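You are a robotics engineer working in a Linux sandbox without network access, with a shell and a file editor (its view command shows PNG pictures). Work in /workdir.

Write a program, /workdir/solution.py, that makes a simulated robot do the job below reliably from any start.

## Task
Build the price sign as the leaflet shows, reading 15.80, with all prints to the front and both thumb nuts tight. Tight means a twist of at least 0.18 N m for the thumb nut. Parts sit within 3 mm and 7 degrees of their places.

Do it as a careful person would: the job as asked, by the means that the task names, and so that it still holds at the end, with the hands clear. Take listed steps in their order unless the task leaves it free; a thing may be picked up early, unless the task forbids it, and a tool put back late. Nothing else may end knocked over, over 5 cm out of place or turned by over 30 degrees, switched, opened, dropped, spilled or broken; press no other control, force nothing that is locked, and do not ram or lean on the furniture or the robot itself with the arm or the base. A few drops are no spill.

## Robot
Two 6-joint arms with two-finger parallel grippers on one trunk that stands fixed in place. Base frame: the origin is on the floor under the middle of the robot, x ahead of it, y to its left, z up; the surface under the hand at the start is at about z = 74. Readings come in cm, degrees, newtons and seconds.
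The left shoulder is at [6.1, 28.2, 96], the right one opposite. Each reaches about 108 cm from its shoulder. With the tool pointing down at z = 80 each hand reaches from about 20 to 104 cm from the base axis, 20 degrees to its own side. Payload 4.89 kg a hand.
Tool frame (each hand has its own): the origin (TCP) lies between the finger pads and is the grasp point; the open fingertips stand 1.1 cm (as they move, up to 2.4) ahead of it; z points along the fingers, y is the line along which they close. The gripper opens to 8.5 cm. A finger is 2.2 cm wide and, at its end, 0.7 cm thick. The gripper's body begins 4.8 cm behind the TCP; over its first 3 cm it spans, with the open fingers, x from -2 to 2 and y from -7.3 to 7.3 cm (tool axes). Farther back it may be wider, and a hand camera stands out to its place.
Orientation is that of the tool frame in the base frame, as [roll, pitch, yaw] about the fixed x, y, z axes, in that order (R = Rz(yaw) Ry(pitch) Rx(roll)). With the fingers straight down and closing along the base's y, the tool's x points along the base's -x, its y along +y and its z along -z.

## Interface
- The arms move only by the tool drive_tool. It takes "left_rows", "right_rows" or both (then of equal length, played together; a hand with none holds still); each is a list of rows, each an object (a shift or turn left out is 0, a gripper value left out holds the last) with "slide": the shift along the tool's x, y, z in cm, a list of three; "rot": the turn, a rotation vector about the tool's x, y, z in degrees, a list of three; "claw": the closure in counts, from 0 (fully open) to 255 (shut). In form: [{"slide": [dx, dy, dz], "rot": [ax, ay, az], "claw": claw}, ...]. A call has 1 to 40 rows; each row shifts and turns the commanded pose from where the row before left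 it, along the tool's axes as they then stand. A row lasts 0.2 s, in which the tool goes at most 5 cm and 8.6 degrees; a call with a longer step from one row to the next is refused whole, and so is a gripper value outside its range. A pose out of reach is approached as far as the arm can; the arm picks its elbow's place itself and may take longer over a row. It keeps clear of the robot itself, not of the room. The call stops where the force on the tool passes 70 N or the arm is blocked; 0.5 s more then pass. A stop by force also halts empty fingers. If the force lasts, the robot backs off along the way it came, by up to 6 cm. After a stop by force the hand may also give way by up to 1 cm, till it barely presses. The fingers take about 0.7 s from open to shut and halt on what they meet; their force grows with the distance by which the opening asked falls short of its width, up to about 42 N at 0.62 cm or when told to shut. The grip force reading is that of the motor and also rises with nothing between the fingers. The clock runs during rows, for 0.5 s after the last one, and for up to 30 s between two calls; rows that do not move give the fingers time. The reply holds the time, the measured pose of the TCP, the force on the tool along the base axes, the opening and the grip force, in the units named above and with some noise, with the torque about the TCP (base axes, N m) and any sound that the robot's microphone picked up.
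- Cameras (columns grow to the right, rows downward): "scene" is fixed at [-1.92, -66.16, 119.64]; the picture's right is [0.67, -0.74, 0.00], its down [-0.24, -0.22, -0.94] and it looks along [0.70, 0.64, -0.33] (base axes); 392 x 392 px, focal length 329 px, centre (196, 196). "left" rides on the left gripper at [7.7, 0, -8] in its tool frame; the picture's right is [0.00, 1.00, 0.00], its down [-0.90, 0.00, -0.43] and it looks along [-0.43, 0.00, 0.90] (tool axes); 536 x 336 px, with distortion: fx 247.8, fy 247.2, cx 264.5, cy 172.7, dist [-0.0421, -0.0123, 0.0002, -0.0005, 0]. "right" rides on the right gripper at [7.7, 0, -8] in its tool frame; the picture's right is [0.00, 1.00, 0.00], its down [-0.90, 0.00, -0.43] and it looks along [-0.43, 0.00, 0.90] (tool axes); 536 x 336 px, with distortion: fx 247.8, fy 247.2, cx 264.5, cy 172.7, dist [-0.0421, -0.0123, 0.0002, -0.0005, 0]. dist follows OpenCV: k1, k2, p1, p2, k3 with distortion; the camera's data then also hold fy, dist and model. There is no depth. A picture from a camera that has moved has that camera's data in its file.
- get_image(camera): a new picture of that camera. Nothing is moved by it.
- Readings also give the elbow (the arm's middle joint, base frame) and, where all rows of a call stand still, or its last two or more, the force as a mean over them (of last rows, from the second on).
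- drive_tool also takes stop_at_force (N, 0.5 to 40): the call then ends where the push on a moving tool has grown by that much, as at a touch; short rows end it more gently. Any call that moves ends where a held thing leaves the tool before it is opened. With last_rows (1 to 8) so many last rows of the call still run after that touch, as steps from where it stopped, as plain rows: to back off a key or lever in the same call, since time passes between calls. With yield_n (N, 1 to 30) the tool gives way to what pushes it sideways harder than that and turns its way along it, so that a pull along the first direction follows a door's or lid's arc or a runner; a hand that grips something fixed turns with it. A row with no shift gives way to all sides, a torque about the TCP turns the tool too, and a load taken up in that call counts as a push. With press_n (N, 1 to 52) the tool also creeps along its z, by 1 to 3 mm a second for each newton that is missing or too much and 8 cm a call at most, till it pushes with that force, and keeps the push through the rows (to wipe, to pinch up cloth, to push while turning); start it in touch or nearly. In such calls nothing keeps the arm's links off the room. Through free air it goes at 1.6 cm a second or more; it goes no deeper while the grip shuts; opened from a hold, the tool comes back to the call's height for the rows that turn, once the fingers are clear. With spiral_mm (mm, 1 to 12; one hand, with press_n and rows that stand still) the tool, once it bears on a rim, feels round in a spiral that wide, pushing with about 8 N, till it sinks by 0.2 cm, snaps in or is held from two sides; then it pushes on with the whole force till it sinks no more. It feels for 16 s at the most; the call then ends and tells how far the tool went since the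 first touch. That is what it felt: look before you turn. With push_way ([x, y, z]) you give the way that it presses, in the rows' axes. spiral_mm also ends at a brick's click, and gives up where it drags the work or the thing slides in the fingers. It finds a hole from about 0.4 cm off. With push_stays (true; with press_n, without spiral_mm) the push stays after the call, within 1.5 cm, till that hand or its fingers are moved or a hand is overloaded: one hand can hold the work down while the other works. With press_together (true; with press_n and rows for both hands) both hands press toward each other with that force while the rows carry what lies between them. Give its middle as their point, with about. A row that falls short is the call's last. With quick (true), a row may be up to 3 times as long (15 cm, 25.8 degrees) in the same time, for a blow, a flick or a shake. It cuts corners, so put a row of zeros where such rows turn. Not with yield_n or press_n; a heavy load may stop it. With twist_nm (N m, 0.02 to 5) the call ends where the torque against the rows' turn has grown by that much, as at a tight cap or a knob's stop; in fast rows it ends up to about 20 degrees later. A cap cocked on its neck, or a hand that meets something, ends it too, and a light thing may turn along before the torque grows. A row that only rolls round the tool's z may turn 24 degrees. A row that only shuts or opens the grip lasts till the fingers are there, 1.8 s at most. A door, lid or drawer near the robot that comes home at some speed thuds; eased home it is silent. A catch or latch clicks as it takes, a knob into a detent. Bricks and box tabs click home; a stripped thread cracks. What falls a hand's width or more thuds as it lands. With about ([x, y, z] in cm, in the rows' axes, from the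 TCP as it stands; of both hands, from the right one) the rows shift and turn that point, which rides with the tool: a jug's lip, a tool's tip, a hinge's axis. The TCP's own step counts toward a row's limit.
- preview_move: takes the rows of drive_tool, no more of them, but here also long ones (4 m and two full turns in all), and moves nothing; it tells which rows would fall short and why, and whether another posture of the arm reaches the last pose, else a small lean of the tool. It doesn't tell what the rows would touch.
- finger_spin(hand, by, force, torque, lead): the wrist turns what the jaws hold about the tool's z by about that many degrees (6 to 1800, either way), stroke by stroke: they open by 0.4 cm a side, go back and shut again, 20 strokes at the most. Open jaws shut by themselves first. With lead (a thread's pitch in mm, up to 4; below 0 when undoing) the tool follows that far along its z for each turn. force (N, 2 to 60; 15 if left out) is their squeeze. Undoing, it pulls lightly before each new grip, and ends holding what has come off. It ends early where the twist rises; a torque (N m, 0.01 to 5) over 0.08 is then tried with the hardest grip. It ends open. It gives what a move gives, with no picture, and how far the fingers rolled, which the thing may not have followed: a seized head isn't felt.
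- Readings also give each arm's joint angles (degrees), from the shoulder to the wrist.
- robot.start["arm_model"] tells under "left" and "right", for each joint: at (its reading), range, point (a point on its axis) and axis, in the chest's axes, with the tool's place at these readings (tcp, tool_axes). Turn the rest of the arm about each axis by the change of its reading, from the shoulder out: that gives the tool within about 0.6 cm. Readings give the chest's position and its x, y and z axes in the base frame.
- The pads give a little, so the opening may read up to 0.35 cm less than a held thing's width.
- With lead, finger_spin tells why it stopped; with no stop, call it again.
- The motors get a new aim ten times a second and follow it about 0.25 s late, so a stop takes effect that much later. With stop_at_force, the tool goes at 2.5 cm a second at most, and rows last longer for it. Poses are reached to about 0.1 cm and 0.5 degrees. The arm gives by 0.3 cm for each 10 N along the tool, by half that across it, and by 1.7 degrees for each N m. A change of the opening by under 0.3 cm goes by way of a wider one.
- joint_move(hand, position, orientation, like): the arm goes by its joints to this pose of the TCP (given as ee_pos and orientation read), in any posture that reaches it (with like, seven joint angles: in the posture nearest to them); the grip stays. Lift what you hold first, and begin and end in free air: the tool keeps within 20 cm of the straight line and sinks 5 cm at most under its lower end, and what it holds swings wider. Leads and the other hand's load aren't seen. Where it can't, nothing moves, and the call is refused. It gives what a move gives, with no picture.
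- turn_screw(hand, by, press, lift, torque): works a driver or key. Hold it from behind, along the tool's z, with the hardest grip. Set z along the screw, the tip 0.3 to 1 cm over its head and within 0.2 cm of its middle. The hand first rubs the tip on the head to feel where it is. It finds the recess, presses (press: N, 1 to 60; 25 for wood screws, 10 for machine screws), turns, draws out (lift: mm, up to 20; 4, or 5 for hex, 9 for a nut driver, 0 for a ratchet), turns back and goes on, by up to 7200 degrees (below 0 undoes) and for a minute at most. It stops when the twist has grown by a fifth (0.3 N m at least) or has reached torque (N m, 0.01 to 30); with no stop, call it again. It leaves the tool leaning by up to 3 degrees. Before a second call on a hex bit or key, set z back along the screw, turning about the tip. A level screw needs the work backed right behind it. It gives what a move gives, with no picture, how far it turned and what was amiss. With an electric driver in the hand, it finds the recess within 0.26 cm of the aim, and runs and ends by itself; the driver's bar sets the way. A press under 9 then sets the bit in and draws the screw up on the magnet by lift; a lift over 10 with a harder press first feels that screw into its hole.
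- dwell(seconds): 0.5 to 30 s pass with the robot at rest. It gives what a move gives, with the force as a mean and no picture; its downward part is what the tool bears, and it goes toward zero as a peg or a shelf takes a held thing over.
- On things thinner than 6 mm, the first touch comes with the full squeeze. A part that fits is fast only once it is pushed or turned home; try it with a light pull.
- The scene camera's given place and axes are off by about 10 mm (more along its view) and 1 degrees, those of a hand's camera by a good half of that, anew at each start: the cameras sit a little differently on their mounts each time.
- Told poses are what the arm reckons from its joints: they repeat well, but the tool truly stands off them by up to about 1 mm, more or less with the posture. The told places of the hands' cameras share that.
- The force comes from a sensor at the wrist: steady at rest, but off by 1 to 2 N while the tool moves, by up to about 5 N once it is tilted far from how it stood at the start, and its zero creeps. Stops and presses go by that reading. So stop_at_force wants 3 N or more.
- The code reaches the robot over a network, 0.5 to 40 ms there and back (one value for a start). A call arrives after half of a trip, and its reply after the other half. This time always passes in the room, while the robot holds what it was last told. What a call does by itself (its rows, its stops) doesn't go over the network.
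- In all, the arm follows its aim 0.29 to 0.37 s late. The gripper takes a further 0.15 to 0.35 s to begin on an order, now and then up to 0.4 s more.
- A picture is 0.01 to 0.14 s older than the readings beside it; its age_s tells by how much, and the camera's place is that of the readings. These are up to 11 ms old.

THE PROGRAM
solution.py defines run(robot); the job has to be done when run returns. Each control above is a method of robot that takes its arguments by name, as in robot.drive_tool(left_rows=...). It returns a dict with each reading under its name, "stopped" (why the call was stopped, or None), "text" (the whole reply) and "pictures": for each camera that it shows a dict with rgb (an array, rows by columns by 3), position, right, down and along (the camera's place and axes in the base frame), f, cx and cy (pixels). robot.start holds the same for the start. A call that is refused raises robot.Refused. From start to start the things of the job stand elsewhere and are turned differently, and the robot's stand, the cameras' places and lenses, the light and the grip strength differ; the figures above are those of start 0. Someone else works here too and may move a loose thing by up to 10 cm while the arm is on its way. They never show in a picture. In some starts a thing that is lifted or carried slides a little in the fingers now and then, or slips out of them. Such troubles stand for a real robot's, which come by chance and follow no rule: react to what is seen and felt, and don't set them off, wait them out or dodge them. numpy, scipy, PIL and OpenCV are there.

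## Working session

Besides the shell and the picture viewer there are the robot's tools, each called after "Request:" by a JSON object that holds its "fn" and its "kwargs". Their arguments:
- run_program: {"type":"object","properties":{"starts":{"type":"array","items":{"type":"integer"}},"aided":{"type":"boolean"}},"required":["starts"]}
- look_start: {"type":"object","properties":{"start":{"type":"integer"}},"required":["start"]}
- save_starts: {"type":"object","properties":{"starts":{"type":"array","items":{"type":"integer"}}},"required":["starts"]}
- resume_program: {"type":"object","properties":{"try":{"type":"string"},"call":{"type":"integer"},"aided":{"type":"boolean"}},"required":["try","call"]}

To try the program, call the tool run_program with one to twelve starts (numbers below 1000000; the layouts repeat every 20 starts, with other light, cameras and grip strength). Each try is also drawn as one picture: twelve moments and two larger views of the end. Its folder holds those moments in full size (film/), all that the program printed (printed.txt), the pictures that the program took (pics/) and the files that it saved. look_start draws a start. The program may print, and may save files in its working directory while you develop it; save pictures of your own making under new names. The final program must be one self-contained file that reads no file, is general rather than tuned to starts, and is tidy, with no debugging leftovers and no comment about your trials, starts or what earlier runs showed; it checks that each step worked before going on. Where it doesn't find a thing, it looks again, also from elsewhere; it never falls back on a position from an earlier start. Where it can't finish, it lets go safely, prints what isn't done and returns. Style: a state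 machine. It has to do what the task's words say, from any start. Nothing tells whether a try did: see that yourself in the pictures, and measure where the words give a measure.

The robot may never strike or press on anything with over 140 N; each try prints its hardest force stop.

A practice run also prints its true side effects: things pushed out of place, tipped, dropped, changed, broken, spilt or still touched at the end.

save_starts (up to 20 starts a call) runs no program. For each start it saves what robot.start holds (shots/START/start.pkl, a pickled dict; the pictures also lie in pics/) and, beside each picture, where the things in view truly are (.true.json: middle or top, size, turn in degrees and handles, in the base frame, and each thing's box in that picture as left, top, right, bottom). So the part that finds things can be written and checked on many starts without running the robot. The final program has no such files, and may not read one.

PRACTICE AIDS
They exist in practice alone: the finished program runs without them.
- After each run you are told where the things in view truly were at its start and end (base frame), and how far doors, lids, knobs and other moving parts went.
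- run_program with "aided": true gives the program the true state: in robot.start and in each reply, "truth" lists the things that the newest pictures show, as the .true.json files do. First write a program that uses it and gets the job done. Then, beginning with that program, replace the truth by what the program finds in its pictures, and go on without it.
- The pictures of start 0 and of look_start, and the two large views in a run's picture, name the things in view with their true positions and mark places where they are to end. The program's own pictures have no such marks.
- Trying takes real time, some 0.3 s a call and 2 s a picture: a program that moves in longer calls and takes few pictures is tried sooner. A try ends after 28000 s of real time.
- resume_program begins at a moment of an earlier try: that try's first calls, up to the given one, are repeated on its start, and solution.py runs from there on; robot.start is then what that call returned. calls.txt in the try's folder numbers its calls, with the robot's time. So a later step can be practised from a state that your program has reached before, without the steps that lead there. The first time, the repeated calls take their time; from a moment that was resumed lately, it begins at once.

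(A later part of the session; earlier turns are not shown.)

```bash
cd /workdir && grep -v PREVIEW runs/064_start281/notes.txt | grep -n "" | sed -n '/board/,$p' | cut -c1-200 | head -150
```

```text
7:    found [] leafl 0.44 tile  0.89 tile  0.85 star  0.77 board 0.41 post  0.46 rail 1.06 bar 1.00 nut 1.10 nut 1.06
8:[50] 56s read 
9:    misfits 8 0.43 0 0.88
10:    misfits 3 0.37 9 0.86
11:    misfits 5 0.39 9 0.86
12:    read tile rack 0.89 ['8', 'unit', '3', '5']
13:[53] 66s read 
14:    misfits 6 0.34 8 0.86
15:    misfits 0 0.33 8 0.86
16:    misfits 1 0.43 7 0.86
17:    misfits . 0.49 1 0.86
18:    read tile rack 0.85 ['6', '0', '1', '.']
19:[56] 68s read 
20:    red 0.06280916
21:    read star rack 0.93 ['star']
22:[59] 72s read 
23:    teal 0.5017891
24:    read board rack 0.67 ['board']
25:[64] 79s choose 
26:[66] 82s find 1
27:    found left 0.61 err -0.05 -0.01 0.00 yaw -0.2 tilt 0
28:[69] 85s approach 1
29:    above ('left', 0, 0, 0) 1.88 0.61 0.94 err -0.05 -0.01 -0.02 yaw -0.1 tilt 0
30:    own 0.72 [-0.   -0.01  0.02 -0.01 -0.    0.1 ]
31:[73] 90s grasp 1
32:    gripped 0.89 32.7 [-0.6  0.6 -0.2]
33:[79] 98s carry 1
34:    confirm 0.53
35:    base 1.0 err 0.01 -0.02 0.00 yaw 0.3 tilt 0
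36:[82] 101s insert 1
37:    stopped stopped in row 36 (l [0.1 0.2 1.4] [-0.05 -0.01  0.  ] [-0.01 -0.    0.04  0.1   0.   -0.12]
38:[88] 118s verify 1
39:    verify 0.89 [-0.    0.01 -0.01 -0.01 -0.52 -0.25] [] err -0.03 -0.01 0.00 yaw 0.3 tilt 0
40:[92] 122s choose 
41:[92] 122s find 5
42:    found left 0.58 err -0.01 -0.01 0.00 yaw -0.4 tilt 0
43:[95] 124s approach 5
44:    above ('left', 0, 0, 0) 1.59 0.58 0.92 err -0.04 -0.03 -0.04 yaw -0.4 tilt 0
45:    own 0.62 [ 0.01 -0.    0.01 -0.01 -0.   -0.1 ]
46:[99] 128s grasp 5
47:    gripped 0.89 32.4 [-0.4 -0.2  0.2]
48:[105] 136s carry 5
49:    DROP 5
50:[107] 139s recover 5
51:    trace [0.76 0.74] [0.9 0.9]
52:    trace [0.73 0.76 0.73] [0.9  0.91 0.9 ]
53:    trace [0.75 0.76 0.75] [0.91 0.91 0.91]
54:    trace [0.75 0.76] [0.9  0.91]
55:    trace [0.75 0.76 0.75] [0.9 0.9 0.9]
56:    trace [0.75 0.76 0.75] [0.9 0.9 0.9]
57:    trace [0.69 0.5 ] [ 0.   -0.04]
58:    trace [0.75 0.38 0.75] [ 0.   -0.03  0.  ]
59:    trace [0.75 0.31 0.75] [ 0.   -0.03  0.  ]
60:    leads [67.71 -3.02 76.03  0.81] [67.71 -3.02 76.01  0.81] [48.18 23.17 80.85  0.5 ]
61:[116] 151s examine 5
62:    trace [0.81 0.8  0.81 0.81 0.81 0.81 0.81 0.81 0.81 0.81] [0.94 0.95 0.94 0.94 0.95 0.94 0.95 0.94 0.94 0.95]
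63:    trace [0.81 0.81 0.81] [0.95 0.95 0.94]
64:    trace [0.81 0.81 0.81] [0.95 0.95 0.95]
65:    merit 3 0.85
66:    orient [-0.02  0.96  0.    0.  ]
67:    TRACED 126 5 at [67.7 -3.  76.1] tilt 90 True err [ 0.02  0.03 -0.06] tilt 90
68:[126] 164s take_up 5
69:    holder None err -0.02 0.06 -0.04 yaw -0.3 tilt 90
70:[126] 164s rescue 5
71:    pinch right 3.36 0.05 lean 30.02 59.51 rest 0.0 0.0
72:    pinched 3.41 33.0 [-4.3  0.6  1.6] [-0.02 -0.1  -0.1   0.14 -0.2   0.18]
73:[137] 190s set_down 5
74:    set stopped in row 16 (r [-0.8  1.8  0. ] [ 0.03 -0.08  0.2  -0.01  0.05  0.09]
75:[149] 220s examine 5
76:    trace [0.93 0.93 0.93 0.94 0.94 0.93 0.93 0.93 0.93 0.94] [0.6  0.6  0.61 0.6  0.61 0.6  0.6  0.61 0.6  0.61]
77:    trace [0.95 0.94 0.93] [0.61 0.61 0.6 ]
78:    trace [0.95 0.94 0.93] [0.61 0.61 0.61]
79:    merit 3 0.83
80:    orient [0. 0. 0. 0.]
81:    orient [ 0.94 -0.02  0.    0.  ]
82:    TRACED 165 5 at [ 41.1 -36.   77.5] tilt 0 True err [0.03 0.06 0.02] tilt 0
83:[165] 247s take_up 5
84:    holder None err 0.03 -0.06 0.02 yaw 0.4 tilt 0
85:[165] 247s approach 5
86:    above ('right', 180, 0, 0) 1.59 0.95 0.82 err 0.03 -0.05 0.06 yaw -0.3 tilt 0
87:[169] 254s grasp 5
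88:    gripped 0.89 32.7 [-0.3  0.1  0.1]
89:[176] 262s carry 5
90:    confirm 0.92
91:    base 1.0 err -0.02 -0.07 0.00 yaw 0.3 tilt 0
92:[179] 267s insert 5
93:    stopped stopped in row 37 (r [0.  0.3 0.5] [-0.04 -0.01  0.  ] [-0.03 -0.02 -0.06  0.    0.    0.17]
94:[186] 285s verify 5
95:    verify 0.84 [ 0.    0.03 -0.01  0.24  0.02 -0.1 ] [] err 0.05 0.01 0.00 yaw -0.7 tilt 0
96:[190] 289s choose 
97:[190] 289s inspect 
98:    inspect 1 0.88 [-0.15 -0.    0.02  0.03  0.77 -0.03] err -0.05 -0.06 0.00 yaw 0.3 tilt 0
99:    inspect 5 0.54 [ 0.    0.01 -0.    0.16  0.07 -0.14] err 0.05 0.01 0.00 yaw -0.7 tilt 0
100:[196] 293s choose 
101:[198] 297s find .
102:    found left 0.76 err 0.04 0.01 0.00 yaw -0.3 tilt 0
103:[201] 300s approach .
104:    above ('left', 0, 0, 0) 0.91 0.76 0.92 err -0.00 -0.01 -0.03 yaw -0.2 tilt 0
105:    own 0.82 [-0.   -0.    0.   -0.01 -0.   -0.01]
106:[205] 305s grasp .
107:    gripped 0.79 32.6 [-0.5  0.6  0.2]
108:[212] 314s carry .
109:    confirm 0.91
110:    base 1.0 err -0.00 -0.03 0.00 yaw 0.3 tilt 0
111:[215] 317s insert .
112:    stopped stopped in row 37 (l [ 0.1 -0.1  1.2] [-0.   -0.05  0.02] [ 0.07  0.04  0.02 -0.1   0.1   0.12]
113:[224] 337s verify .
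114:    verify 0.72 [-0.02  0.02  0.01  0.15  0.32 -0.06] [] err 0.07 -0.03 0.00 yaw 0.3 tilt 0
115:[228] 340s choose 
116:[228] 340s find 8
117:    found left 0.77 err -0.05 -0.08 0.00 yaw -0.5 tilt 0
118:[231] 344s approach 8
119:    above ('left', 0, 15, 0) 1.2 0.78 0.78 err -0.08 -0.11 -0.01 yaw -0.4 tilt 0
120:    own 0.71 [-0.    0.    0.01 -0.01 -0.    0.04]
121:[235] 350s grasp 8
122:    gripped 0.89 33.1 [-0.9 -0.6  0. ]
123:[242] 359s carry 8
124:    DROP 8
125:[244] 360s recover 8
126:    trace [0.96 0.97] [0.4  0.41]
127:    trace [0.97 0.97 0.97] [0.41 0.41 0.41]
128:    trace [0.97 0.97 0.97] [0.41 0.41 0.4 ]
129:    trace [0.95 0.97] [0.4  0.41]
130:    trace [0.97 0.97 0.97] [0.41 0.41 0.41]
131:    trace [0.97 0.97 0.97] [0.41 0.41 0.4 ]
132:    trace [0.6 0.6] [0. 0.]
133:    trace [0.25 0.   0.25] [-0.  0. -0.]
134:    trace [0.5  0.67 0.5 ] [0. 0. 0.]
135:    leads [65.54 55.24 74.4   0.78] [65.55 55.24 74.4   0.78] [45.03 27.58 78.11  0.44]
136:[253] 372s examine 8
137:    trace [-0.13 -0.16 -0.17 -0.16  0.94 -0.28 -0.23 -0.28 -0.26  0.94] [0.79 0.81 0.8  0.81 0.42 0.14 0.16 0.22 0.22 0.42]
138:    trace [0.93 0.94 0.93] [0.42 0.42 0.42]
139:    trace [0.93 0.95 0.93] [0.42 0.42 0.42]
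140:    merit 2 0.77
141:    orient [ 0.   -0.02  0.    0.  ]
142:    TRACED 260 8 at [65.6 55.2 74.4] tilt 90 False err [ 0.01  0.05 -0.  ] tilt 90
143:[260] 381s take_up 8
144:    holder None err 0.02 -0.01 -0.05 yaw -0.2 tilt 90
145:[260] 381s rescue 8
146:[260] 381s drag 8
147:    SETBACK drag no hand has a free way to the 8
148:[260] 381s withdraw 8
149:[262] 397s choose 8
150:[262] 397s recover 8
151:    trace [0.54 0.19] [0.68 0.1 ]
152:    trace [0.54 0.2  0.57] [0.68 0.08 0.66]
153:    trace [0.57 0.14 0.57] [0.66 0.09 0.66]
154:    trace [ 0.11 -0.06] [0.4  0.19]
155:    trace [0.12 0.23 0.04] [0.44 0.08 0.44]
156:    trace [0.12 0.23 0.12] [0.45 0.09 0.44]
```

```bash
cd /workdir && grep -v -e PREVIEW -e "^    trace" runs/064_start281/notes.txt | awk '/carry board/{f=1} f' | cut -c1-200 | head -120
```

```text
[799] 1225s carry board
    DROP board
[801] 1227s recover board
    leads [ 70.59 -71.71  76.38   0.39] [ 60.03 -51.42  86.77   0.2 ] [ 86.64 -65.26  85.66   0.09] [ 51.25 -66.41  79.13   0.06] [ 55.57 -51.83  91.94   0.02] [ 55.5  -51.1   93.74   0.  ]
[810] 1239s examine board
    merit 3 0.31
[820] 1254s examine board
    merit 3 0.27
[830] 1270s examine board
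    merit 3 0.43
[840] 1286s examine board
    SETBACK examine the board was not found
[840] 1286s withdraw board
[842] 1289s choose board
[842] 1289s recover board
    leads [ 70.69 -64.76  76.1    0.44] [ 70.66 -59.04  76.15   0.37] [ 42.16 -67.88  75.57   0.32] [ 57.9  -49.67  96.66   0.17] [ 89.22 -65.29  81.82  -0.  ] [ 51.4  -52.76  97.51  -0.05] [ 72.41 -4
[879] 1329s examine board
    merit 3 0.3
[889] 1356s examine board
    merit 3 0.36
[899] 1372s examine board
    merit 3 0.52
[909] 1388s examine board
    SETBACK examine the board was not found
[909] 1388s withdraw board
[911] 1392s choose board
[911] 1392s recover board
    leads [ 70.75 -68.19  76.1    0.46] [ 83.51 -69.28  78.8    0.34] [ 56.8  -49.58 100.19   0.15] [ 84.18 -70.39  79.72   0.1 ] [ 53.85 -52.17  98.54   0.04] [ 54.49 -52.08  90.89   0.01] [ 74.09 -4
[948] 1432s examine board
    merit 3 0.44
[958] 1458s examine board
    merit 3 0.53
    orient [-0.04  0.13  0.    0.  ]
    orient [0.05 0.11 0.   0.  ]
    TRACED 974 board at [ 68.7 -41.2  78.4] tilt 175 False err [ 1.15  6.55 -0.05] tilt 3
[974] 1485s take_up board
    holder board rack err 6.65 0.21 0.04 yaw 179.9 tilt 3
[974] 1485s rescue board
    pinch right 0.41 -2.9 lean 0.0 0.0 rest 179.96 0.0
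    pinched 0.41 29.3 [ 0.3 -1.3 -0.3] [ 0.07 -0.02 -0.    0.1   0.1  -0.01]
[982] 1508s offer board
    SETBACK offer the right arm has no free way to the other hand
[983] 1518s set_down board
    SETBACK set_down the right arm was stopped: it fell short
[988] 1534s set_down board
    set stopped in row 7 (ri [ 0.5 -4.  -1.8] [ 0.03 -0.01 -2.44 -0.51 -0.6   0.79]
    EVENT 992 set_down board set: base  err -8.40 -10.02 0.00 yaw -46.7 tilt 0 [74.0, 78.4] open 1.63
    EVENT 992 set_down board set: 1  err -5.31 -2.88 -0.00 yaw -46.7 tilt 0 [75.6, 82.6] open 1.63
    EVENT 992 set_down board set: 5  err -6.89 -5.98 -0.00 yaw -46.7 tilt 7 [75.6, 82.6] open 1.63
    EVENT 992 set_down board set: .  err -7.89 -8.40 -0.00 yaw -46.7 tilt 7 [75.6, 82.6] open 1.63
    EVENT 992 set_down board set: 8  err -8.90 -10.81 -0.00 yaw -46.7 tilt 7 [75.6, 82.6] open 1.63
    EVENT 992 set_down board set: 0  err -10.17 -13.80 -0.00 yaw -46.7 tilt 7 [75.6, 82.6] open 1.63
    EVENT 992 set_down board set: unit  err -11.55 -16.98 -0.00 yaw -46.7 tilt 7 [75.6, 82.6] open 1.63
    EVENT 992 set_down board set: post  err -4.59 -0.39 -0.00 yaw -46.7 tilt 3 [75.6, 94.1] open 1.63
    EVENT 992 set_down board set: post  err 13.01 19.68 0.10 yaw -46.7 tilt 3 [75.6, 94.1] open 1.63
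    EVENT 992 set_down board set: bar  err -8.80 -10.03 0.10 yaw -46.7 tilt 2 [82.8, 84.3] open 1.63
    SETBACK set_down the right arm was stopped: stopped in row 6 (right hand): the held thing left the tool; the commanded pose is now the measured one
[995] 1548s withdraw board
[997] 1554s choose board
[997] 1554s recover board
    leads [49.22 -9.75 74.42  0.91] [49.22 -9.75 74.41  0.91] [66.64 15.43 80.38  0.28] [ 39.28 -60.25  77.87   0.07] [ 37.31 -64.06  75.65   0.05] [ 27.14 -32.85 103.58  -0.14] [49.33 -9.83 75.04  0.
[1034] 1598s examine board
    merit 3 0.77
    orient [0. 0. 0. 0.]
    TRACED 1044 board at [49.4 -9.8 75.1] tilt 73 False err [ 0.03 -0.01 -0.01] tilt 75
[1044] 1625s take_up board
    holder None err -0.03 -0.01 -0.03 yaw 0.2 tilt 75
[1044] 1625s rescue board
[1044] 1625s drag board
    drag right [ 49.55 -10.39  77.54 180.     0.   180.  ] [-5.2  3. ]
[1051] 1656s examine board
    merit 3 0.81
    orient [0. 0. 0. 0.]
    TRACED 1061 board at [45.4 -8.2 75.3] tilt 71 False err [-0.   -0.01  0.05] tilt 72
[1061] 1668s take_up board
    holder None err 0.00 0.04 0.00 yaw 0.0 tilt 72
[1061] 1668s rescue board
[1061] 1668s drag board
    drag right [ 45.54  -8.81  77.66 180.     0.   180.  ] [-3.   5.2]
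[1068] 1698s examine board
    merit 3 0.82
    orient [0. 0. 0. 0.]
    TRACED 1078 board at [43.3 -5.  75.2] tilt 108 False err [ 0.05 -0.11  0.05] tilt 72
[1078] 1710s take_up board
    holder None err 0.02 0.08 0.09 yaw 179.8 tilt 72
[1078] 1710s rescue board
    pinch right 7.18 -2.54 lean 18.03 18.03 rest 108.03 0.0
    pinched 0.0 24.6 [-3.2 -0.4 14.2] [-0.07  0.25 -0.55 -0.17  0.08  0.07]
    SETBACK rescue the fingers did not close on the board
[1086] 1731s withdraw board
[1088] 1736s choose board
[1088] 1736s recover board
    leads [43.56 -6.07 74.91  0.89] [ 38.02 -52.26  79.73   0.27] [ 44.17 -60.69  76.11   0.14] [ 34.29 -43.13  84.48   0.1 ] [56.17  9.24 83.25  0.09] [ 39.94 -53.68  79.57   0.06] [43.73 -6.19 75.04
[1126] 1787s examine board
    merit 3 0.89
    orient [0. 0. 0. 0.]
    TRACED 1136 board at [43.5 -6.1 74.7] tilt 95 False err [ 0.14 -0.22  0.26] tilt 77
[1136] 1814s take_up board
    holder None err 0.02 0.27 0.22 yaw 179.8 tilt 77
[1136] 1814s rescue board
    pinch right 7.18 -1.36 lean 5.48 5.48 rest 95.48 0.22
    pinched 7.15 32.8 [-1.  -0.3  0.1] [-0.03 -0.06 -0.04 -0.02  0.11 -0.14]
    EVENT 1145 rescue board lifted: base  err -10.30 -12.40 0.00 yaw -59.7 tilt 0 [74.0, 78.4] open 7.15
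    EVENT 1145 rescue board lifted: 1  err -5.47 -3.99 -0.00 yaw -59.7 tilt 0 [75.6, 82.6] open 7.15
    EVENT 1145 rescue board lifted: 5  err -7.24 -7.30 -0.00 yaw -59.7 tilt 7 [75.6, 82.6] open 7.15
    EVENT 1145 rescue board lifted: .  err -9.12 -10.15 -0.00 yaw -59.7 tilt 0 [75.6, 82.6] open 7.15
    EVENT 1145 rescue board lifted: 8  err -10.71 -12.89 -0.00 yaw -59.7 tilt 0 [75.6, 82.6] open 7.15
    EVENT 1145 rescue board lifted: 0  err -12.67 -16.41 -0.00 yaw -59.7 tilt 0 [75.6, 82.6] open 7.15
    EVENT 1145 rescue board lifted: unit  err -15.21 -20.53 -0.00 yaw -59.7 tilt 7 [75.6, 82.6] open 7.15
    EVENT 1145 rescue board lifted: post  err -3.76 -0.95 -0.00 yaw -59.7 tilt 0 [75.6, 94.0] open 7.15
    EVENT 1145 rescue board lifted: post  err 16.85 23.84 -0.00 yaw -59.7 tilt 0 [75.6, 94.0] open 7.15
    EVENT 1145 rescue board lifted: bar  err -10.30 -12.40 0.00 yaw -59.7 tilt 0 [82.8, 84.2] open 7.15
[1145] 1836s offer board
    offer [ 64.  10. 101.   0.   0. 120.] 90.0
[1148] 1857s hand_over board
    offered 3 0.58 [-0.07  0.75  0.1   7.42  0.71 -0.07]
    orient [0.35 0.85 0.   0.  ]
    TRACED 1159 board at [ 63.7   9.8 104.7] tilt 172 True err [-0.01  0.08 -0.02] tilt 172
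[1161] 1877s offer board
    offer [  48.  -10.  101.    0.    0. -105.] 82.58
```

```bash
cd /workdir && cat src/h_stray.py && cat tools/falls.py
```

```text
# ---------------------------------------------------------------- a part that has fallen

TINT_OF = {'black': 'dark', 'hole': 'dark', 'white': 'cool', 'teal': 'cool', 'mirror': 'steel'}
PRINTED = ('tile', 'star', 'board')
LEAST_MERIT = 0.58
ROUGH_CLIMB = ((24, 2.0), (12, 1.0), (6, 0.4))
FINE_CLIMB = ((100, 1.2), (50, 0.6), (20, 0.3), (8, 0.15))


def skin(solids, count):
    """About count spots on the surface of a part: their places, their areas as vectors along the normals,
    and their materials. A print counts as what it is printed on."""
    low, high = bounds(solids)
    size, plain, spots = high - low, [], []
    for s in solids:
        plain.append((np.eye(4), Solid(MATERIALS[plain[-1][1].material], s.pose, s.half, s.is_round)
                      if s.material == UNKNOWN else s))
    cell = np.sqrt(2 * (size @ np.roll(size, 1)) / count)
    for k, side in product(range(3), (-1, 1)):
        counts = np.where(np.arange(3) == k, 1, np.maximum(2, np.round(size / cell))).astype(int)
        grid = np.meshgrid(*(a + (np.arange(n) + 0.5) / n * d for a, d, n in zip(low, size, counts)))
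        eye = (low + high) / 2 + 500 * side * np.eye(3)[k]
        rays = np.stack(grid, -1).reshape(-1, 3) - eye
        depth, material, normal = cast(eye, rays, plain)
        hit = np.isfinite(depth)
        normal[normal[:, k] * side < 0.1] = side * np.eye(3)[k]
        area = np.prod(size / counts) / size[k] / np.abs(normal[hit]).sum(1, keepdims=True)
        spots.append((eye + rays[hit] * depth[hit, None], normal[hit] * area, material[hit]))
    return (np.concatenate(column) for column in zip(*spots))


class Silhouette:
    """Where several views show a part's colours that no known thing accounts for, and the poses that explain it."""

    def __init__(self, part, views, scene):
        self.part, self.views, self.scene = part, views, scene
        self.points, self.areas, self.materials = skin(part.solids, 260)
        low, high = bounds(part.solids)
        self.middle, self.half = frame((low + high) / 2), (high - low) / 2
        names = [TINT_OF.get(MATERIALS[m], MATERIALS[m]) for m in self.materials]
        names, self.layer = np.unique(names, return_inverse=True)
        self.pictures = [self.picture(view, names) for view in views]
        self.supports = Obstacles(pieces(scene.things), TABLE_HEIGHT)
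        self.dice = np.random.default_rng(0)

    def picture(self, view, names):
        """The view without distortion: for each tint, 1 where it is unexplained and -1 where it is lacking;
        and the depth of the known things."""
        camera, scene = view.camera, self.scene
        grid = np.stack(np.meshgrid(*map(np.arange, camera.size)), -1)
        rays = np.dstack([(grid - camera.centre) / camera.focal, np.ones(grid.shape[:2])])
        placed = [(t.pose, s) for t in scene.things for s in t.solids if s.material != UNKNOWN or t.kind == 'board']
        table = box('table', (scene.front_edge + 1, scene.back_edge - 3), (-75, scene.left_edge - 1),
                    (70, TABLE_HEIGHT - 0.3))
        placed += [(np.eye(4), table)] + [(view.tool, s) for s in view.masks]
        depth, material, _ = cast(view.pose[:3, 3], rays[::2, ::2].reshape(-1, 3) @ view.pose[:3, :3].T, placed)
        depth, material = (a.reshape(rays[::2, ::2].shape[:2]).repeat(2, 0).repeat(2, 1) for a in (depth, material))
        shown, layers = tints(view.sample(camera.pixels(rays), cv2.GaussianBlur(view.rgb, (0, 0), 0.7))), []
        gaps = np.ones((9, 9) if self.part.kind in PRINTED else (3, 3))
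        for name in names:
            tint = cv2.morphologyEx(shown[name], cv2.MORPH_CLOSE, gaps)
            explained = (tints(PALETTE)[name] > 0.3)[material] | np.isin(material, (FIGURES, UNKNOWN)) | np.isinf(depth)
            explained = cv2.dilate(explained.astype(np.uint8), np.ones((7, 7)))
            layers.append(cv2.GaussianBlur(tint * (2 - explained) - 1, (0, 0), 1.0))
        return np.pad(layers, ((0, 0), (1, 1), (1, 1))), np.pad(depth, 1, constant_values=np.inf)

    def weigh(self, poses):
        """For each pose, the picture area that agrees with it less that which doesn't, and the area in all."""
        poses = poses.astype(np.float32)
        points = poses[:, :3, :3] @ self.points.T.astype(np.float32) + poses[:, :3, 3:]
        areas = poses[:, :3, :3] @ self.areas.T.astype(np.float32)
        sizes = np.linalg.norm(self.areas, axis=1).astype(np.float32)
        telling = (self.materials != MIRROR) | (areas[:, 2] > 0.5 * sizes)
        lowest = points[:, 2].min(1) - TABLE_HEIGHT
        astray = np.maximum(np.maximum(-0.1 - lowest, lowest - 21), 0)
        score, total = np.zeros(len(poses)), np.full(len(poses), 1e-6)
        for view, (layers, depth) in zip(self.views, self.pictures):
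            T, camera = view.pose.astype(np.float32), view.camera
            rays = points - T[:3, 3:]
            x, y, z = np.moveaxis(T[:3, :3].T @ rays, 1, 0)
            z = np.maximum(z, 14)
            area = np.maximum(-(areas * rays).sum(1), 0) / z ** 3 * float(camera.focal.prod())
            u, v = (np.clip(w / z * float(f) + float(c + 1.5), 0, n + 1).astype(int)
                    for w, f, c, n in zip((x, y), camera.focal, camera.centre, camera.size))
            agreement = np.where(depth[v, u] < z - 0.3, -0.1, layers[self.layer, v, u] * telling)
            score += (area * agreement).sum(1)
            total += (area * telling).sum(1)
        return score - 0.3 * astray * total, total

    def climb(self, poses, stages):
        """Improve the poses by random steps; each stage gives how many to keep and the size (cm) of the steps."""
        middle, half = self.middle, self.half
        levers = np.r_[1, 1, 1, np.hypot(np.roll(half, 1), np.roll(half, 2)) / 1.5]
        for keep, size in stages:
            poses = poses[np.argsort(-self.weigh(poses)[0])[:keep]]
            keep = len(poses)
            for _ in range(8):
                steps = self.dice.normal(size=(keep * 16, 6)) * self.dice.random((keep * 16, 6)) * size / levers
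                steps[::16] = 0
                tries = poses.repeat(16, 0) @ middle @ step_frames(steps) @ inv(middle)
                poses = tries[self.weigh(tries)[0].reshape(keep, 16).argmax(1) + 16 * np.arange(keep)]
        return poses[np.argsort(-self.weigh(poses)[0])]

    def turned(self, count):
        """Poses at the origin that are turned every way, half of them square to the table."""
        turns = Rotation.from_euler('z', self.dice.uniform(0, 7, (count, 1))) * \
            Rotation.create_group('O')[self.dice.integers(0, 24, count)]
        steps = np.c_[np.zeros((count, 3)), turns.as_rotvec()]
        steps[::2, 3:] = Rotation.from_quat(self.dice.normal(size=(count, 4))).as_rotvec()[::2]
        return step_frames(steps)

    def guesses(self, count):
        """Poses on or a little over the table, each of which lays a spot of the part on an unexplained pixel."""
        guesses = [np.empty((0, 4, 4))]
        for view, (layers, _) in zip(self.views, self.pictures):
            pixels = np.argwhere(layers.max(0) > 0.2)[:, ::-1] - 1
            if len(pixels):
                poses, camera, eye = self.turned(count), view.camera, view.pose[:3, 3]
                rays = np.c_[(self.dice.choice(pixels, count) - camera.centre) / camera.focal, np.ones(count)]
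                rays = rays @ view.pose[:3, :3].T
                upward = poses[:, 2, :3] @ self.areas.T / np.linalg.norm(self.areas, axis=1)
                telling = upward > np.where(self.materials == MIRROR, 0.5, -0.1)
                chosen = self.points[(self.dice.random(telling.shape) * telling).argmax(1)]
                spots = np.einsum('nij,nj->ni', poses[:, :3, :3], chosen)
                heights = spots[:, 2] - (poses[:, 2, :3] @ self.points.T).min(1) + 8 * self.dice.random(count) ** 3
                depths = (TABLE_HEIGHT + heights - eye[2]) / np.minimum(rays[:, 2], -0.1)
                poses[:, :3, 3] = eye + rays * depths[:, None] - spots
                guesses.append(poses)
        return np.concatenate(guesses)

    def candidates(self, near):
        """The poses that the part may have and their merits, the likeliest first."""
        poses, matches = self.guesses(8000), []
        for _ in range(16):
            if len(poses):
                middles = (poses @ self.middle)[:, :2, 3]
                seed = middles[np.linalg.norm(middles - near[:2], axis=1).argmin()]
                local = np.linalg.norm(middles - seed, axis=1) < 8 + self.half.max()
                pose = self.climb(poses[local][:2000], ROUGH_CLIMB)[:1]
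                matches.append((np.divide(*self.weigh(pose))[0], pose))
                poses = poses[~local]
        results = [self.polish(pose) for _, pose in sorted(matches, key=lambda match: -match[0])[:6]]
        return sorted(results, key=lambda result: -result[1])

    def trace(self, lead):
        """The pose of the part, which lies about where that pose has it, and its merit."""
        spot = self.part.middle_at(lead)
        around = step_frames(np.c_[spot + self.dice.normal(size=(2000, 3)), np.zeros((2000, 3))])
        poses = np.concatenate([around @ self.turned(2000) @ inv(self.middle), self.guesses(2000)])
        near = np.linalg.norm((poses @ self.middle)[:, :3, 3] - spot, axis=1) < 6
        expected = [self.part.pose] if 0 < np.linalg.norm(self.part.middle - spot) < 6 else []
        return self.polish([*self.climb(poses[near], FINE_CLIMB)[:4], lead, *expected])

    def best_fit(self, starts):
        """Fit the part to the edges from each pose; gives the best result and its merit (up to 1)."""
        middle, results = self.middle, []
        solids = [s.moved(inv(middle)) for s in self.part.solids]
        for start in starts:
            body = Body(solids, start @ middle)
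            fit = Fit(self.views, {body: spread(0.6, 0.6, 0.6, 8, 8, 8)}, self.scene.things, reaches=(5, 3, 2))
            results.append((body.pose @ inv(middle), fit.share(body)))
        poses, shares = map(np.array, zip(*results))
        scores, totals = self.weigh(poses)
        afloat = self.supports.clearances(poses, np.c_[self.points, np.zeros(len(self.points))])
        shares -= 0.3 * ramp(afloat, 0.5, 1.5)
        note('trace', shares, scores / totals.max())
        best = np.argmax(shares + 1.5 * scores / totals.max())
        return poses[best], (2 * shares[best] + scores[best] / totals[best]) / 3

    def polish(self, poses):
        """The best pose, and its merit, that the edges give from these: as they are, squared and flipped.
        The bar looks much the same on its side as on its foot, so both are tried."""
        pose, _ = self.best_fit([*poses, *(squared(pose, self.points) for pose in poses)])
        body = self.part.solids[0].pose
        if self.part.kind == 'bar':
            roll = np.degrees(np.arctan2(*pose[2, 1:3]))
            rolled = [pose @ body @ turn('x', angle - roll) @ inv(body) for angle in (0, 90)]
            pose, _ = self.best_fit([pose, *rolled, *(squared(T, self.points) for T in rolled)])
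        for axis in 'xy':
            pose, merit = self.best_fit([pose, squared(pose, self.points), pose @ body @ turn(axis, 180) @ inv(body)])
        rest = squared(pose, self.points)
        on_table = abs(apply(rest, self.points)[:, 2].min() - TABLE_HEIGHT) < 0.01
        moved = np.linalg.norm(apply(rest, self.points) - apply(pose, self.points), axis=1).max()
        return rest if on_table and moved < 0.3 else pose, merit


def squared(pose, points):
    """The pose turned about its top till one of its axes is vertical, and set on the table if that is near."""
    k = np.abs(pose[2, :3]).argmax()
    axis, world = pose[:3, k] * np.sign(pose[2, k]), apply(pose, points)
    top = frame(world[world @ axis > np.quantile(world @ axis, 0.8) - 0.01].mean(0))
    pose = top @ frame(rot=Rotation.align_vectors([(0, 0, 1)], [axis])[0].as_matrix()) @ inv(top) @ pose
    height = apply(pose, points)[:, 2].min() - TABLE_HEIGHT
    return shift(z=-height * (height < 1.0)) @ pose


def print_on(view, part, margin=0.0):
    """The hues on the part's front."""
    width, y = (np.ptp(bounds(part.solids), axis=0)[:2] / 2).round(1)
    xs, zs = (both(3.6), (4.2, 6.4)) if part.kind == 'star' else (both(2 * width - 0.5), (1.8, 6.6))
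    rgb = face(view, part, np.add(xs, (-margin, margin + 0.01)), np.add(zs, (-margin, margin + 0.01)), -y)
    return cv2.GaussianBlur(rgb / (rgb.sum(2, keepdims=True) + 20), (0, 0), 1.2)


def orient(part, views):
    """Of the poses in which a printed part looks the same but for its print, give it the one that shows the print
    as it was read. False if none does, as when it lies on its face."""
    pose, centre, matches = part.pose, shift(z=part.height / 2), []
    for spin, flip in product((0, 180), (0,) if part.kind == 'star' else (0, 180)):
        part.pose = pose @ centre @ turn('z', spin) @ turn('y', flip) @ inv(centre)
        eyes = [apply(inv(part.pose @ centre), view.pose[:3, 3]) for view in views]
        seen = [print_on(view, part, 0.2) for view, eye in zip(views, eyes) if -eye[1] > 0.25 * np.linalg.norm(eye)]
        scores = [cv2.matchTemplate(hues, part.print, cv2.TM_CCOEFF_NORMED).max() for hues in seen
                  if hues[3:-3, 3:-3].std((0, 1)).sum() > 0.35 * part.print.std((0, 1)).sum()]
        matches.append((max(scores, default=0.0), part.pose))
    note('orient', np.array([m[0] for m in matches]))
    score, best = max(matches, key=lambda match: match[0])
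    part.pose = best if score > 0.5 else pose
    return score > 0.5
"""offline samples of fallen parts from drops runs: falls(prefixes) -> name, job, wide, close, truth"""
exec(open('/workdir/tools/state.py').read())
from PIL import Image
import os, time
NOTES = open('/dev/null', 'w')
def falls(*prefixes):
    for run in sorted(r for p in prefixes for r in glob.glob(f'/workdir/runs/{p}*')):
        if not os.path.exists(run + '/log.pkl'): continue
        log = pickle.load(open(run + '/log.pkl', 'rb'))
        pics = sorted((f for f in glob.glob(run + '/pics/*.png') if not os.path.basename(f).startswith('000')), key=lambda f: int(os.path.basename(f).split('_')[0]))
        images = [e for e in log if e[1] == 'get_image']
        if len(pics) != len(images): print('mismatch', run, len(pics), len(images)); continue
        file = {e[0]: f for e, f in zip(images, pics)}
        states = sorted(int(f.split('_')[-1][:-4]) for f in glob.glob(run + '/state_examine_*.pkl'))
        byn = {e[0]: e for e in log}
        def view(job, n):
            side = byn[n][3]['camera']; arm = job.arms[side]
            k = max(m for m in byn if m < n and byn[m][1] == 'drive_tool'); arm.read(byn[k][4])
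            return View(arm.camera, np.array(Image.open(file[n]).convert('RGB')), arm.pose, finger_solids(arm.opening))
        for n in states:
            job = undump(f'{run}/state_examine_{n}.pkl', Dummy())
            if not job.leads: continue
            close, m = [], n + 1
            while m in byn and byn[m][2].startswith('examine') and len(close) < 3 and (m == n + 1 or m - 1 not in states):
                if m in file: close.append(m)
                m += 1
            wide, m = [], n
            while m in byn and byn[m][2].startswith('recover'):
                if m in file: wide.insert(0, m)
                m -= 1
            ts = []
            for m in close + wide:
                tr = byn[m][4].get('truth'); tr = tr.get('things', []) if isinstance(tr, dict) else tr or []
                ts += [t for t in tr if TRUE_NAMES.get(t['name']) == job.part.name]
            twins = [o for o in job.scene.things if o.name == job.part.name]
            ts = [t for t in ts if not any(np.linalg.norm(o.pose[:2, 3] - t['centre'][:2]) < 1.5 for o in twins)]
            if ts: yield f'{os.path.basename(run)}:{n}', job, [view(job, m) for m in wide], [view(job, m) for m in close], ts[0]
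```

```bash
cd /workdir && cat src/g_scene.py
```

```text
# ---------------------------------------------------------------- what stands where

SHAPES = {'base': base_solids, 'post': post_solids, 'bar': bar_solids, 'board': board_solids, 'rail': rail_solids,
          'nut': nut_solids, 'star': star_solids, 'leaflet': leaflet_solids, 'post rack': post_holder_solids,
          'tile rack': lambda: rack_solids(26, 0.92), 'board rack': lambda: rack_solids(24, 0.5),
          'star rack': lambda: rack_solids(9, 0.5)}
LOADS = {'tile rack': [('tile', x, 0) for x in RACK_SLOTS], 'post rack': [('post', -3.5, 0), ('post', 3.5, 180)],
         'board rack': [('board', 0, 0)], 'star rack': [('star', 0, 0)]}
PATCHES = {
    'base': [Patch('orange', 1.5, both(30.3), both(8.9)), Patch('plain', 1.5, both(10), both(1.1, -3.4), None)],
    'rail': [Patch('orange', 1.2, both(29.2), both(2.4))],
    'bar': [Patch('dark', 1.2, both(24.4), both(1.8)), Patch('plain', 1.2, both(24.4), both(6), None)],
    'nut': [Patch('dark', 1.2, both(2.1), both(2.1)), Patch('plain', 1.2, both(6), both(6), None)],
    'tile rack': [Patch('wood', 2.0, both(26), both(4.4))],
    'star rack': [Patch('wood', 2.0, both(9), both(4.4))],
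    'board rack': [Patch('wood', 2.0, both(24), both(4.4))],
    'post rack': [Patch('wood', 0.8, both(12), both(6))],
    'leaflet': [Patch('white', 0.8, both(42), (0.2, 1.4), None), Patch('table', 0, both(42), (-2.5, -0.6), None),
                Patch('white', 4, both(42), (-1, 5))],
}
RIDER_PATCHES = {'tile': ('print', 2.0), 'star': ('red', 6.0), 'board': ('cool', 24.0)}
KIT = ('base', 'leaflet', 'tile rack', 'tile rack', 'star rack', 'board rack', 'post rack', 'rail', 'bar', 'nut', 'nut')
LEAST_MATCH = {'base': 0.27, 'leaflet': 0.14, 'tile rack': 0.45, 'star rack': 0.48, 'board rack': 0.27,
               'post rack': 0.28, 'rail': 0.5, 'bar': 0.52, 'nut': 0.68}
SLOTS = {'tile rack': (26, RACK_FLOOR), 'board rack': (24, RACK_FLOOR), 'star rack': (9, RACK_FLOOR),
         'base': (23, PLATE)}
ON_TABLE = spread(1.5, 1.5, 0.03, 0.03, 0.03, 8)
SURE = 0.46
STILL = (0, 1)


class Thing(Body):
    """A part, a rack or the base. What stands in a carrier moves with it."""

    def __init__(self, kind, pose, carrier=None):
        self.kind, self.carrier, self.home, self.print = kind, carrier, None, None
        self.placed, self.astray = False, False
        self.name = 'unread' if kind == 'tile' else kind
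        super().__init__(tile_solids(self.name) if kind == 'tile' else SHAPES[kind](), pose)

    def label(self, name):
        if self.kind == 'tile':
            self.name, self.solids = name, tile_solids(name)

    @property
    def height(self):
        return bounds(self.solids)[1][2]

    @property
    def middle(self):
        return self.middle_at(self.pose)

    def middle_at(self, pose):
        return apply(pose, np.mean(bounds(self.solids), 0))

    @property
    def root(self):
        return self.carrier or self


class Scene:
    """The things found so far, the walls and, while both hands are at one part, the one that keeps still."""

    def __init__(self):
        self.things, self.front_edge, self.left_edge = [], 20.0, 80.0
        self.hand = []

    @property
    def back_edge(self):
        """The table reaches at least as far as the leaflet's stand."""
        return min([t.pose[0, 3] + 21 for t in self.every('leaflet')] + [115.0])

    def walls(self):
        """The walls, and the robot's own trunk."""
        return [Body([box('unknown', (-30, 20), both(90), (0, 100))], np.eye(4)),
                Body([box('unknown', (-60, 160), (0, 30), (0, 220))], shift(y=self.left_edge)),
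                Body([box('unknown', (0, 30), (-160, 160), (0, 220))], shift(x=self.back_edge))]

    def shapes(self, but):
        """All but that thing as obstacles, each in its true shape."""
        return Obstacles(pieces([t for t in self.things if t is not but]) + self.walls(), TABLE_HEIGHT)

    def map(self, views):
        return Map(views, (self.front_edge + 1, self.back_edge - 4), (-56, self.left_edge - 1))

    def every(self, kind):
        return [t for t in self.things if t.kind == kind]

    def riders(self, thing):
        return [t for t in self.things if t.carrier is thing]

    def whole(self, thing):
        """The thing and what stands in it, as one body."""
        extra = [s.moved(inv(thing.pose) @ t.pose) for t in self.riders(thing) for s in t.solids]
        return Body(thing.solids + extra, thing.pose)

    def move(self, thing, pose):
        for rider in self.riders(thing):
            rider.pose = pose @ inv(thing.pose) @ rider.pose
        thing.pose = pose

    def around(self, thing):
        """What else may hide the thing in a picture."""
        return self.hand + [t for t in self.things
                            if thing not in (t, t.carrier) and np.linalg.norm(t.pose[:2, 3] - thing.pose[:2, 3]) < 35]

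    def refine(self, thing, views, reach):
        """Fit a thing that is within reach (cm) of its pose to the views; gives the share of confirmed edges."""
        body, others = self.whole(thing), self.around(thing)
        length = np.ptp(bounds(thing.solids), axis=0)[0]
        swing = STILL if thing.kind == 'nut' else (min(12, 70 * reach / length), 9)
        snap(body, views, others, step_grid((reach, 17), (reach, 17), STILL, STILL, STILL, swing))
        fit = Fit(views, {body: ON_TABLE}, others, reaches=(4, 2.5))
        self.move(thing, planar(*body.pose[:2, 3], TABLE_HEIGHT, yaw_of(body.pose)))
        return fit.support(body)

    def confirm(self, thing, view):
        """Touch up a thing's pose if the view shows it about there; else leave it and give False."""
        was, body = thing.pose, self.whole(thing)
        fit = Fit([view], {body: spread(0.15, 0.15, 0.03, 0.03, 0.03, 0.4)}, self.around(thing), reaches=(4, 2.5))
        self.move(thing, planar(*body.pose[:2, 3], TABLE_HEIGHT, yaw_of(body.pose)))
        note('confirm', fit.support(body))
        if fit.support(body) > SURE or self.refine(thing, [view], 1.0) > SURE:
            return True
        self.move(thing, was)
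        return False

    def align(self, views, thing):
        """Correct the views' poses by a thing whose pose is taken as right."""
        Fit(views, {}, self.around(thing), [self.whole(thing)], slip=spread(0.15, 0.15, 0.1, 0.2, 0.2, 0.3),
            reaches=(4, 2.5))

    def measure(self, part, views, steps, allowed):
        """The share of a part's edges that the views confirm, and its pose relative to where it is taken to be."""
        bodies, others = [Body(part.solids, part.pose) for _ in range(2)], self.around(part)
        snap(bodies[1], views, others, steps)
        shares = [Fit(views, {body: allowed}, others, reaches=(3, 2)).share(body) for body in bodies]
        best = int(shares[1] > shares[0] + 0.02)
        return shares[best], inv(part.pose) @ bodies[best].pose

    def post_lean(self, post, views):
        """How far a post's top stands off its place, along the sign."""
        miss = self.measure(post, views, step_grid(STILL, STILL, STILL, STILL, (2.5, 11), STILL),
                            spread(0.05, 0.05, 0.05, 0.3, 1.5, 2))[1]
        return apply(miss, (0, 0, STUD_HEIGHT))[0] * (post.pose[:3, 0] @ post.carrier.pose[:3, 0])

    def square_up(self, part):
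        """If a flat part has come to stand in a slot, bring its pose in line with that and give the slot's holder.
        Gripped askew, it would take the holder along."""
        for holder in [t for t in self.things if t.kind in SLOTS]:
            (length, floor), local = SLOTS[holder.kind], inv(holder.pose) @ part.pose
            x, y, z = apply(inv(holder.pose), part.middle)
            across = local[:3, 1] * np.sign(local[1, 1])
            if abs(x) < length / 2 and abs(y) < 0.6 and across[1] > 0.98 \
                    and lowest_point(part.solids, local) < floor + 0.8:
                spin = Rotation.from_rotvec(np.cross(across, (0, 1, 0))).as_matrix()
                part.pose = holder.pose @ frame((x, 0, z), spin) @ shift(-x, -y, -z) @ local
                return holder
        return None

    def free_places(self, part, rest, near, tried=()):
        """Poses of a part that rests that way on the table with room all round; the best and nearest first,
        but rather not where it was tried before. They keep to the kit's stretch, for other goods lie beyond it."""
        right_end = min(t.pose[1, 3] for t in self.things if not t.astray) - 10
        limits = [Body([box('unknown', xs, ys, (0, 100))], np.eye(4))
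                  for xs, ys in (((0, self.front_edge + 3), both(200)), ((0, 200), (-200, right_end)))]
        others, places = Obstacles(self.things + self.walls() + limits, 0), []
        rest = shift(*-apply(rest, np.mean(bounds(part.solids), 0))[:2]) @ rest
        spots = np.array([shift(x, y) for x in range(41, 78, 3) for y in range(-36, 37, 3)])
        for yaw in range(0, 360, 30):
            pose = turn('z', yaw) @ rest
            balls = body_balls(Body(part.solids, pose))
            rooms = others.clearances(spots, balls[np.linspace(0, len(balls) - 1, 12).astype(int)])
            merits = np.minimum(rooms, 12) - 0.05 * np.linalg.norm(spots[:, :2, 3] - near[:2, 3], axis=1)
            merits -= sum(1.5 * (np.linalg.norm(spots[:, :2, 3] - old[:2, 3], axis=1) < 7) for old in tried)
            places += [(merits[k] - 0.01 * gap(pose, near)[1], spots[k] @ pose) for k in np.argsort(-merits)[:40:8]]
        return [pose for _, pose in sorted(places, key=lambda place: -place[0])]

    def patches(self, thing):
        patches = list(PATCHES[thing.kind])
        for rider in self.riders(thing):
            if rider.kind in RIDER_PATCHES and not rider.placed:
                tint, width = RIDER_PATCHES[rider.kind]
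                x = (inv(thing.pose) @ rider.pose)[0, 3]
                patches.append(Patch(tint, 6.0, both(width, x), both(0.7), None, True))
        return patches

    def vacant(self, thing, x, y):
        """Where on a grid the thing's middle could be without lying in another thing."""
        free = np.ones(x.shape, bool)
        for other in self.things:
            if other is not thing and other.carrier is None:
                low, high = bounds(other.solids)
                local = apply(inv(other.pose), np.stack([x, y, np.full_like(x, TABLE_HEIGHT)], -1))[..., :2]
                free &= (np.maximum(low[:2] - local, local - high[:2]) > 0.9).any(-1)
        return free

    def locate(self, thing, area, yaws, strictness=1.0, within=999.0):
        """Look for the thing in the mapped area and put it at the best match. False if nothing matches."""
        was, matches = thing.pose, []

        def allowed(x, y):
            return self.vacant(thing, x, y) & (np.hypot(x - was[0, 3], y - was[1, 3]) < within)

        count, apart = {'base': (7, 7.0), 'leaflet': (7, 3.0)}.get(thing.kind, (3, 3.0))
        for score, pose in area.search(self.patches(thing), yaws, count, apart, allowed):
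            if not matches or score > 0.7 * matches[0][1]:
                self.move(thing, pose)
                support = self.refine(thing, area.views, 2.0)
                vacant = self.vacant(thing, *thing.pose[:2, 3:]).all()
                matches.append((score * (support + 0.25) * vacant, score, thing.pose, support))
        best = max(matches, key=lambda match: match[0])
        thing.matches = matches
        found = best[0] > strictness * LEAST_MATCH[thing.kind]
        self.move(thing, best[2] if found else was)
        return found

    def discover(self, kind, area, strictness=1.0):
        """Add a thing of that kind, with what stands in it, if the area shows one."""
        thing = Thing(kind, np.eye(4))
        new = [thing] + [Thing(part, planar(x, 0, RACK_FLOOR, yaw), thing) for part, x, yaw in LOADS.get(kind, [])]
        self.things += new
        yaws = {'base': range(-180, 180, 3), 'nut': (0,), 'leaflet': range(-120, -59, 3)}.get(kind, range(-180, 0, 3))
        if not self.locate(thing, area, yaws, strictness):
            self.things = [t for t in self.things if t not in new]

    def missing(self):
        kinds = list(KIT)
        for thing in self.things:
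            if thing.kind in kinds:
                kinds.remove(thing.kind)
        return kinds


# ---------------------------------------------------------------- prints and grooves

SEGMENTS = {'a': (both(1.65), both(0.5, 6.2)), 'g': (both(1.65), both(0.5, 4.15)), 'd': (both(1.65), both(0.5, 2.1)),
            'f': (both(0.5, -0.92), (4.25, 6.0)), 'b': (both(0.5, 0.92), (4.25, 6.0)),
            'e': (both(0.5, -0.92), (2.3, 4.05)), 'c': (both(0.5, 0.92), (2.3, 4.05)),
            'i': (both(0.45), (2.35, 6.0)), 'p': (both(0.65), both(0.65, 2.2))}
GLYPHS = {'0': 'abcdef', '1': 'i', '2': 'abdeg', '3': 'abcdg', '4': 'bcfg', '5': 'acdfg', '6': 'acdefg', '7': 'abc',
          '8': 'abcdefg', '9': 'abcdfg', '.': 'p', None: ''}


def face(view, part, xs, zs, y):
    """The colours on an upright plane of a part, in cells of a millimetre."""
    x, z = np.meshgrid(np.arange(*xs, 0.1), np.arange(*zs, 0.1))
    return view.sample(view.pixels(apply(part.pose, np.stack([x, np.full_like(x, y), z], -1))))


def redness(rgb):
    return ramp(rgb[..., 1] / (rgb[..., 0] + 10), 0.75, 0.35)


def glyph_picture(name):
    x, z = np.meshgrid(np.arange(-1.3, 1.31, 0.1), np.arange(1.7, 6.61, 0.1))
    picture = np.zeros_like(x)
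    for xs, zs in (SEGMENTS[key] for key in GLYPHS[name]):
        picture[(x > xs[0]) & (x < xs[1]) & (z > zs[0]) & (z < zs[1])] = 1
    return cv2.GaussianBlur(picture, (0, 0), 0.8)


def read_tile(rgb):
    """What is printed on a tile's face, given with a margin; None if nothing can be read."""
    ink = redness(rgb)
    if ink.mean() > 0.52:
        return 'unit' if (ink[8:-8, 8:-8] < 0.4).mean() > 0.05 else None

    def misfit(name):
        picture = glyph_picture(name)
        windows = np.lib.stride_tricks.sliding_window_view(ink, picture.shape).reshape(-1, *picture.shape)
        return min(np.abs(cv2.GaussianBlur(window - picture, (0, 0), 1.5)).max() for window in windows)

    misfits = {name: misfit(name) for name in GLYPHS}
    best, second = sorted(misfits, key=misfits.get)[:2]
    note('misfits', best, misfits[best], second, misfits[second])
    return best if misfits[best] < 0.85 * misfits[second] else None


def read_front(view, part):
    """The name of a tile, the board or the star if the view shows its print on the front, else None."""
    if part.kind == 'tile':
        return read_tile(face(view, part, (-1.7, 1.71), (1.3, 7.01), -0.4))
    if part.kind == 'board':
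        note('teal', tints(face(view, part, both(22), (2, 6.5), -0.2))['teal'].mean())
        return 'board' if tints(face(view, part, both(22), (2, 6.5), -0.2))['teal'].mean() > 0.15 else None
    note('red', tints(face(view, part, both(3.6), (4.4, 6.0), -0.2))['red'].mean())
    return 'star' if tints(face(view, part, both(3.6), (4.4, 6.0), -0.2))['red'].mean() < 0.6 else None


def label_shown(views, pose):
    """How much the views show of the white FRONT label where a base in that pose has it."""
    spots = apply(pose, [(x, -3.4, PLATE) for x in range(-4, 5)])
    return np.median([tints(view.sample(view.pixels(spots)))['plain'] for view in views])


def groove_turn(views, post):
    """By how much to turn a post's frame to have its x toward the groove, which shows as a notch in its top:
    darker than that, or less blue. None if the views leave it in doubt."""
    spot = np.array([(x, y, POST_HEIGHT) for x in (0.55, 0.68, 0.8) for y in (-0.3, -0.1, 0.1, 0.3)])
    points = np.vstack([apply(post.pose @ turn('z', angle), spot) for angle in (0, 90, 180, 270)])
    stud, signs = rod('steel', 0, 0, 0.42, (POST_HEIGHT, STUD_HEIGHT + 0.1)), []
    for view in views:
        eye = view.pose[:3, 3]
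        hidden = cast(eye, points - eye, [(post.pose, stud)] + [(view.tool, s) for s in view.masks])[0] < 1
        r, g, b = view.sample(view.pixels(points)).T
        sign = np.ma.array(12 * (r - b) / (r + g + b + 20) - np.log(r + g + b + 20), mask=hidden).reshape(4, -1)
        signs.append(sign - np.ma.median(sign))
    levels = np.ma.hstack(signs).mean(1).filled(0)
    note('groove', levels)
    second, best = np.argsort(levels)[-2:]
    return 90 * best if levels[best] - levels[second] > 0.15 else None
```

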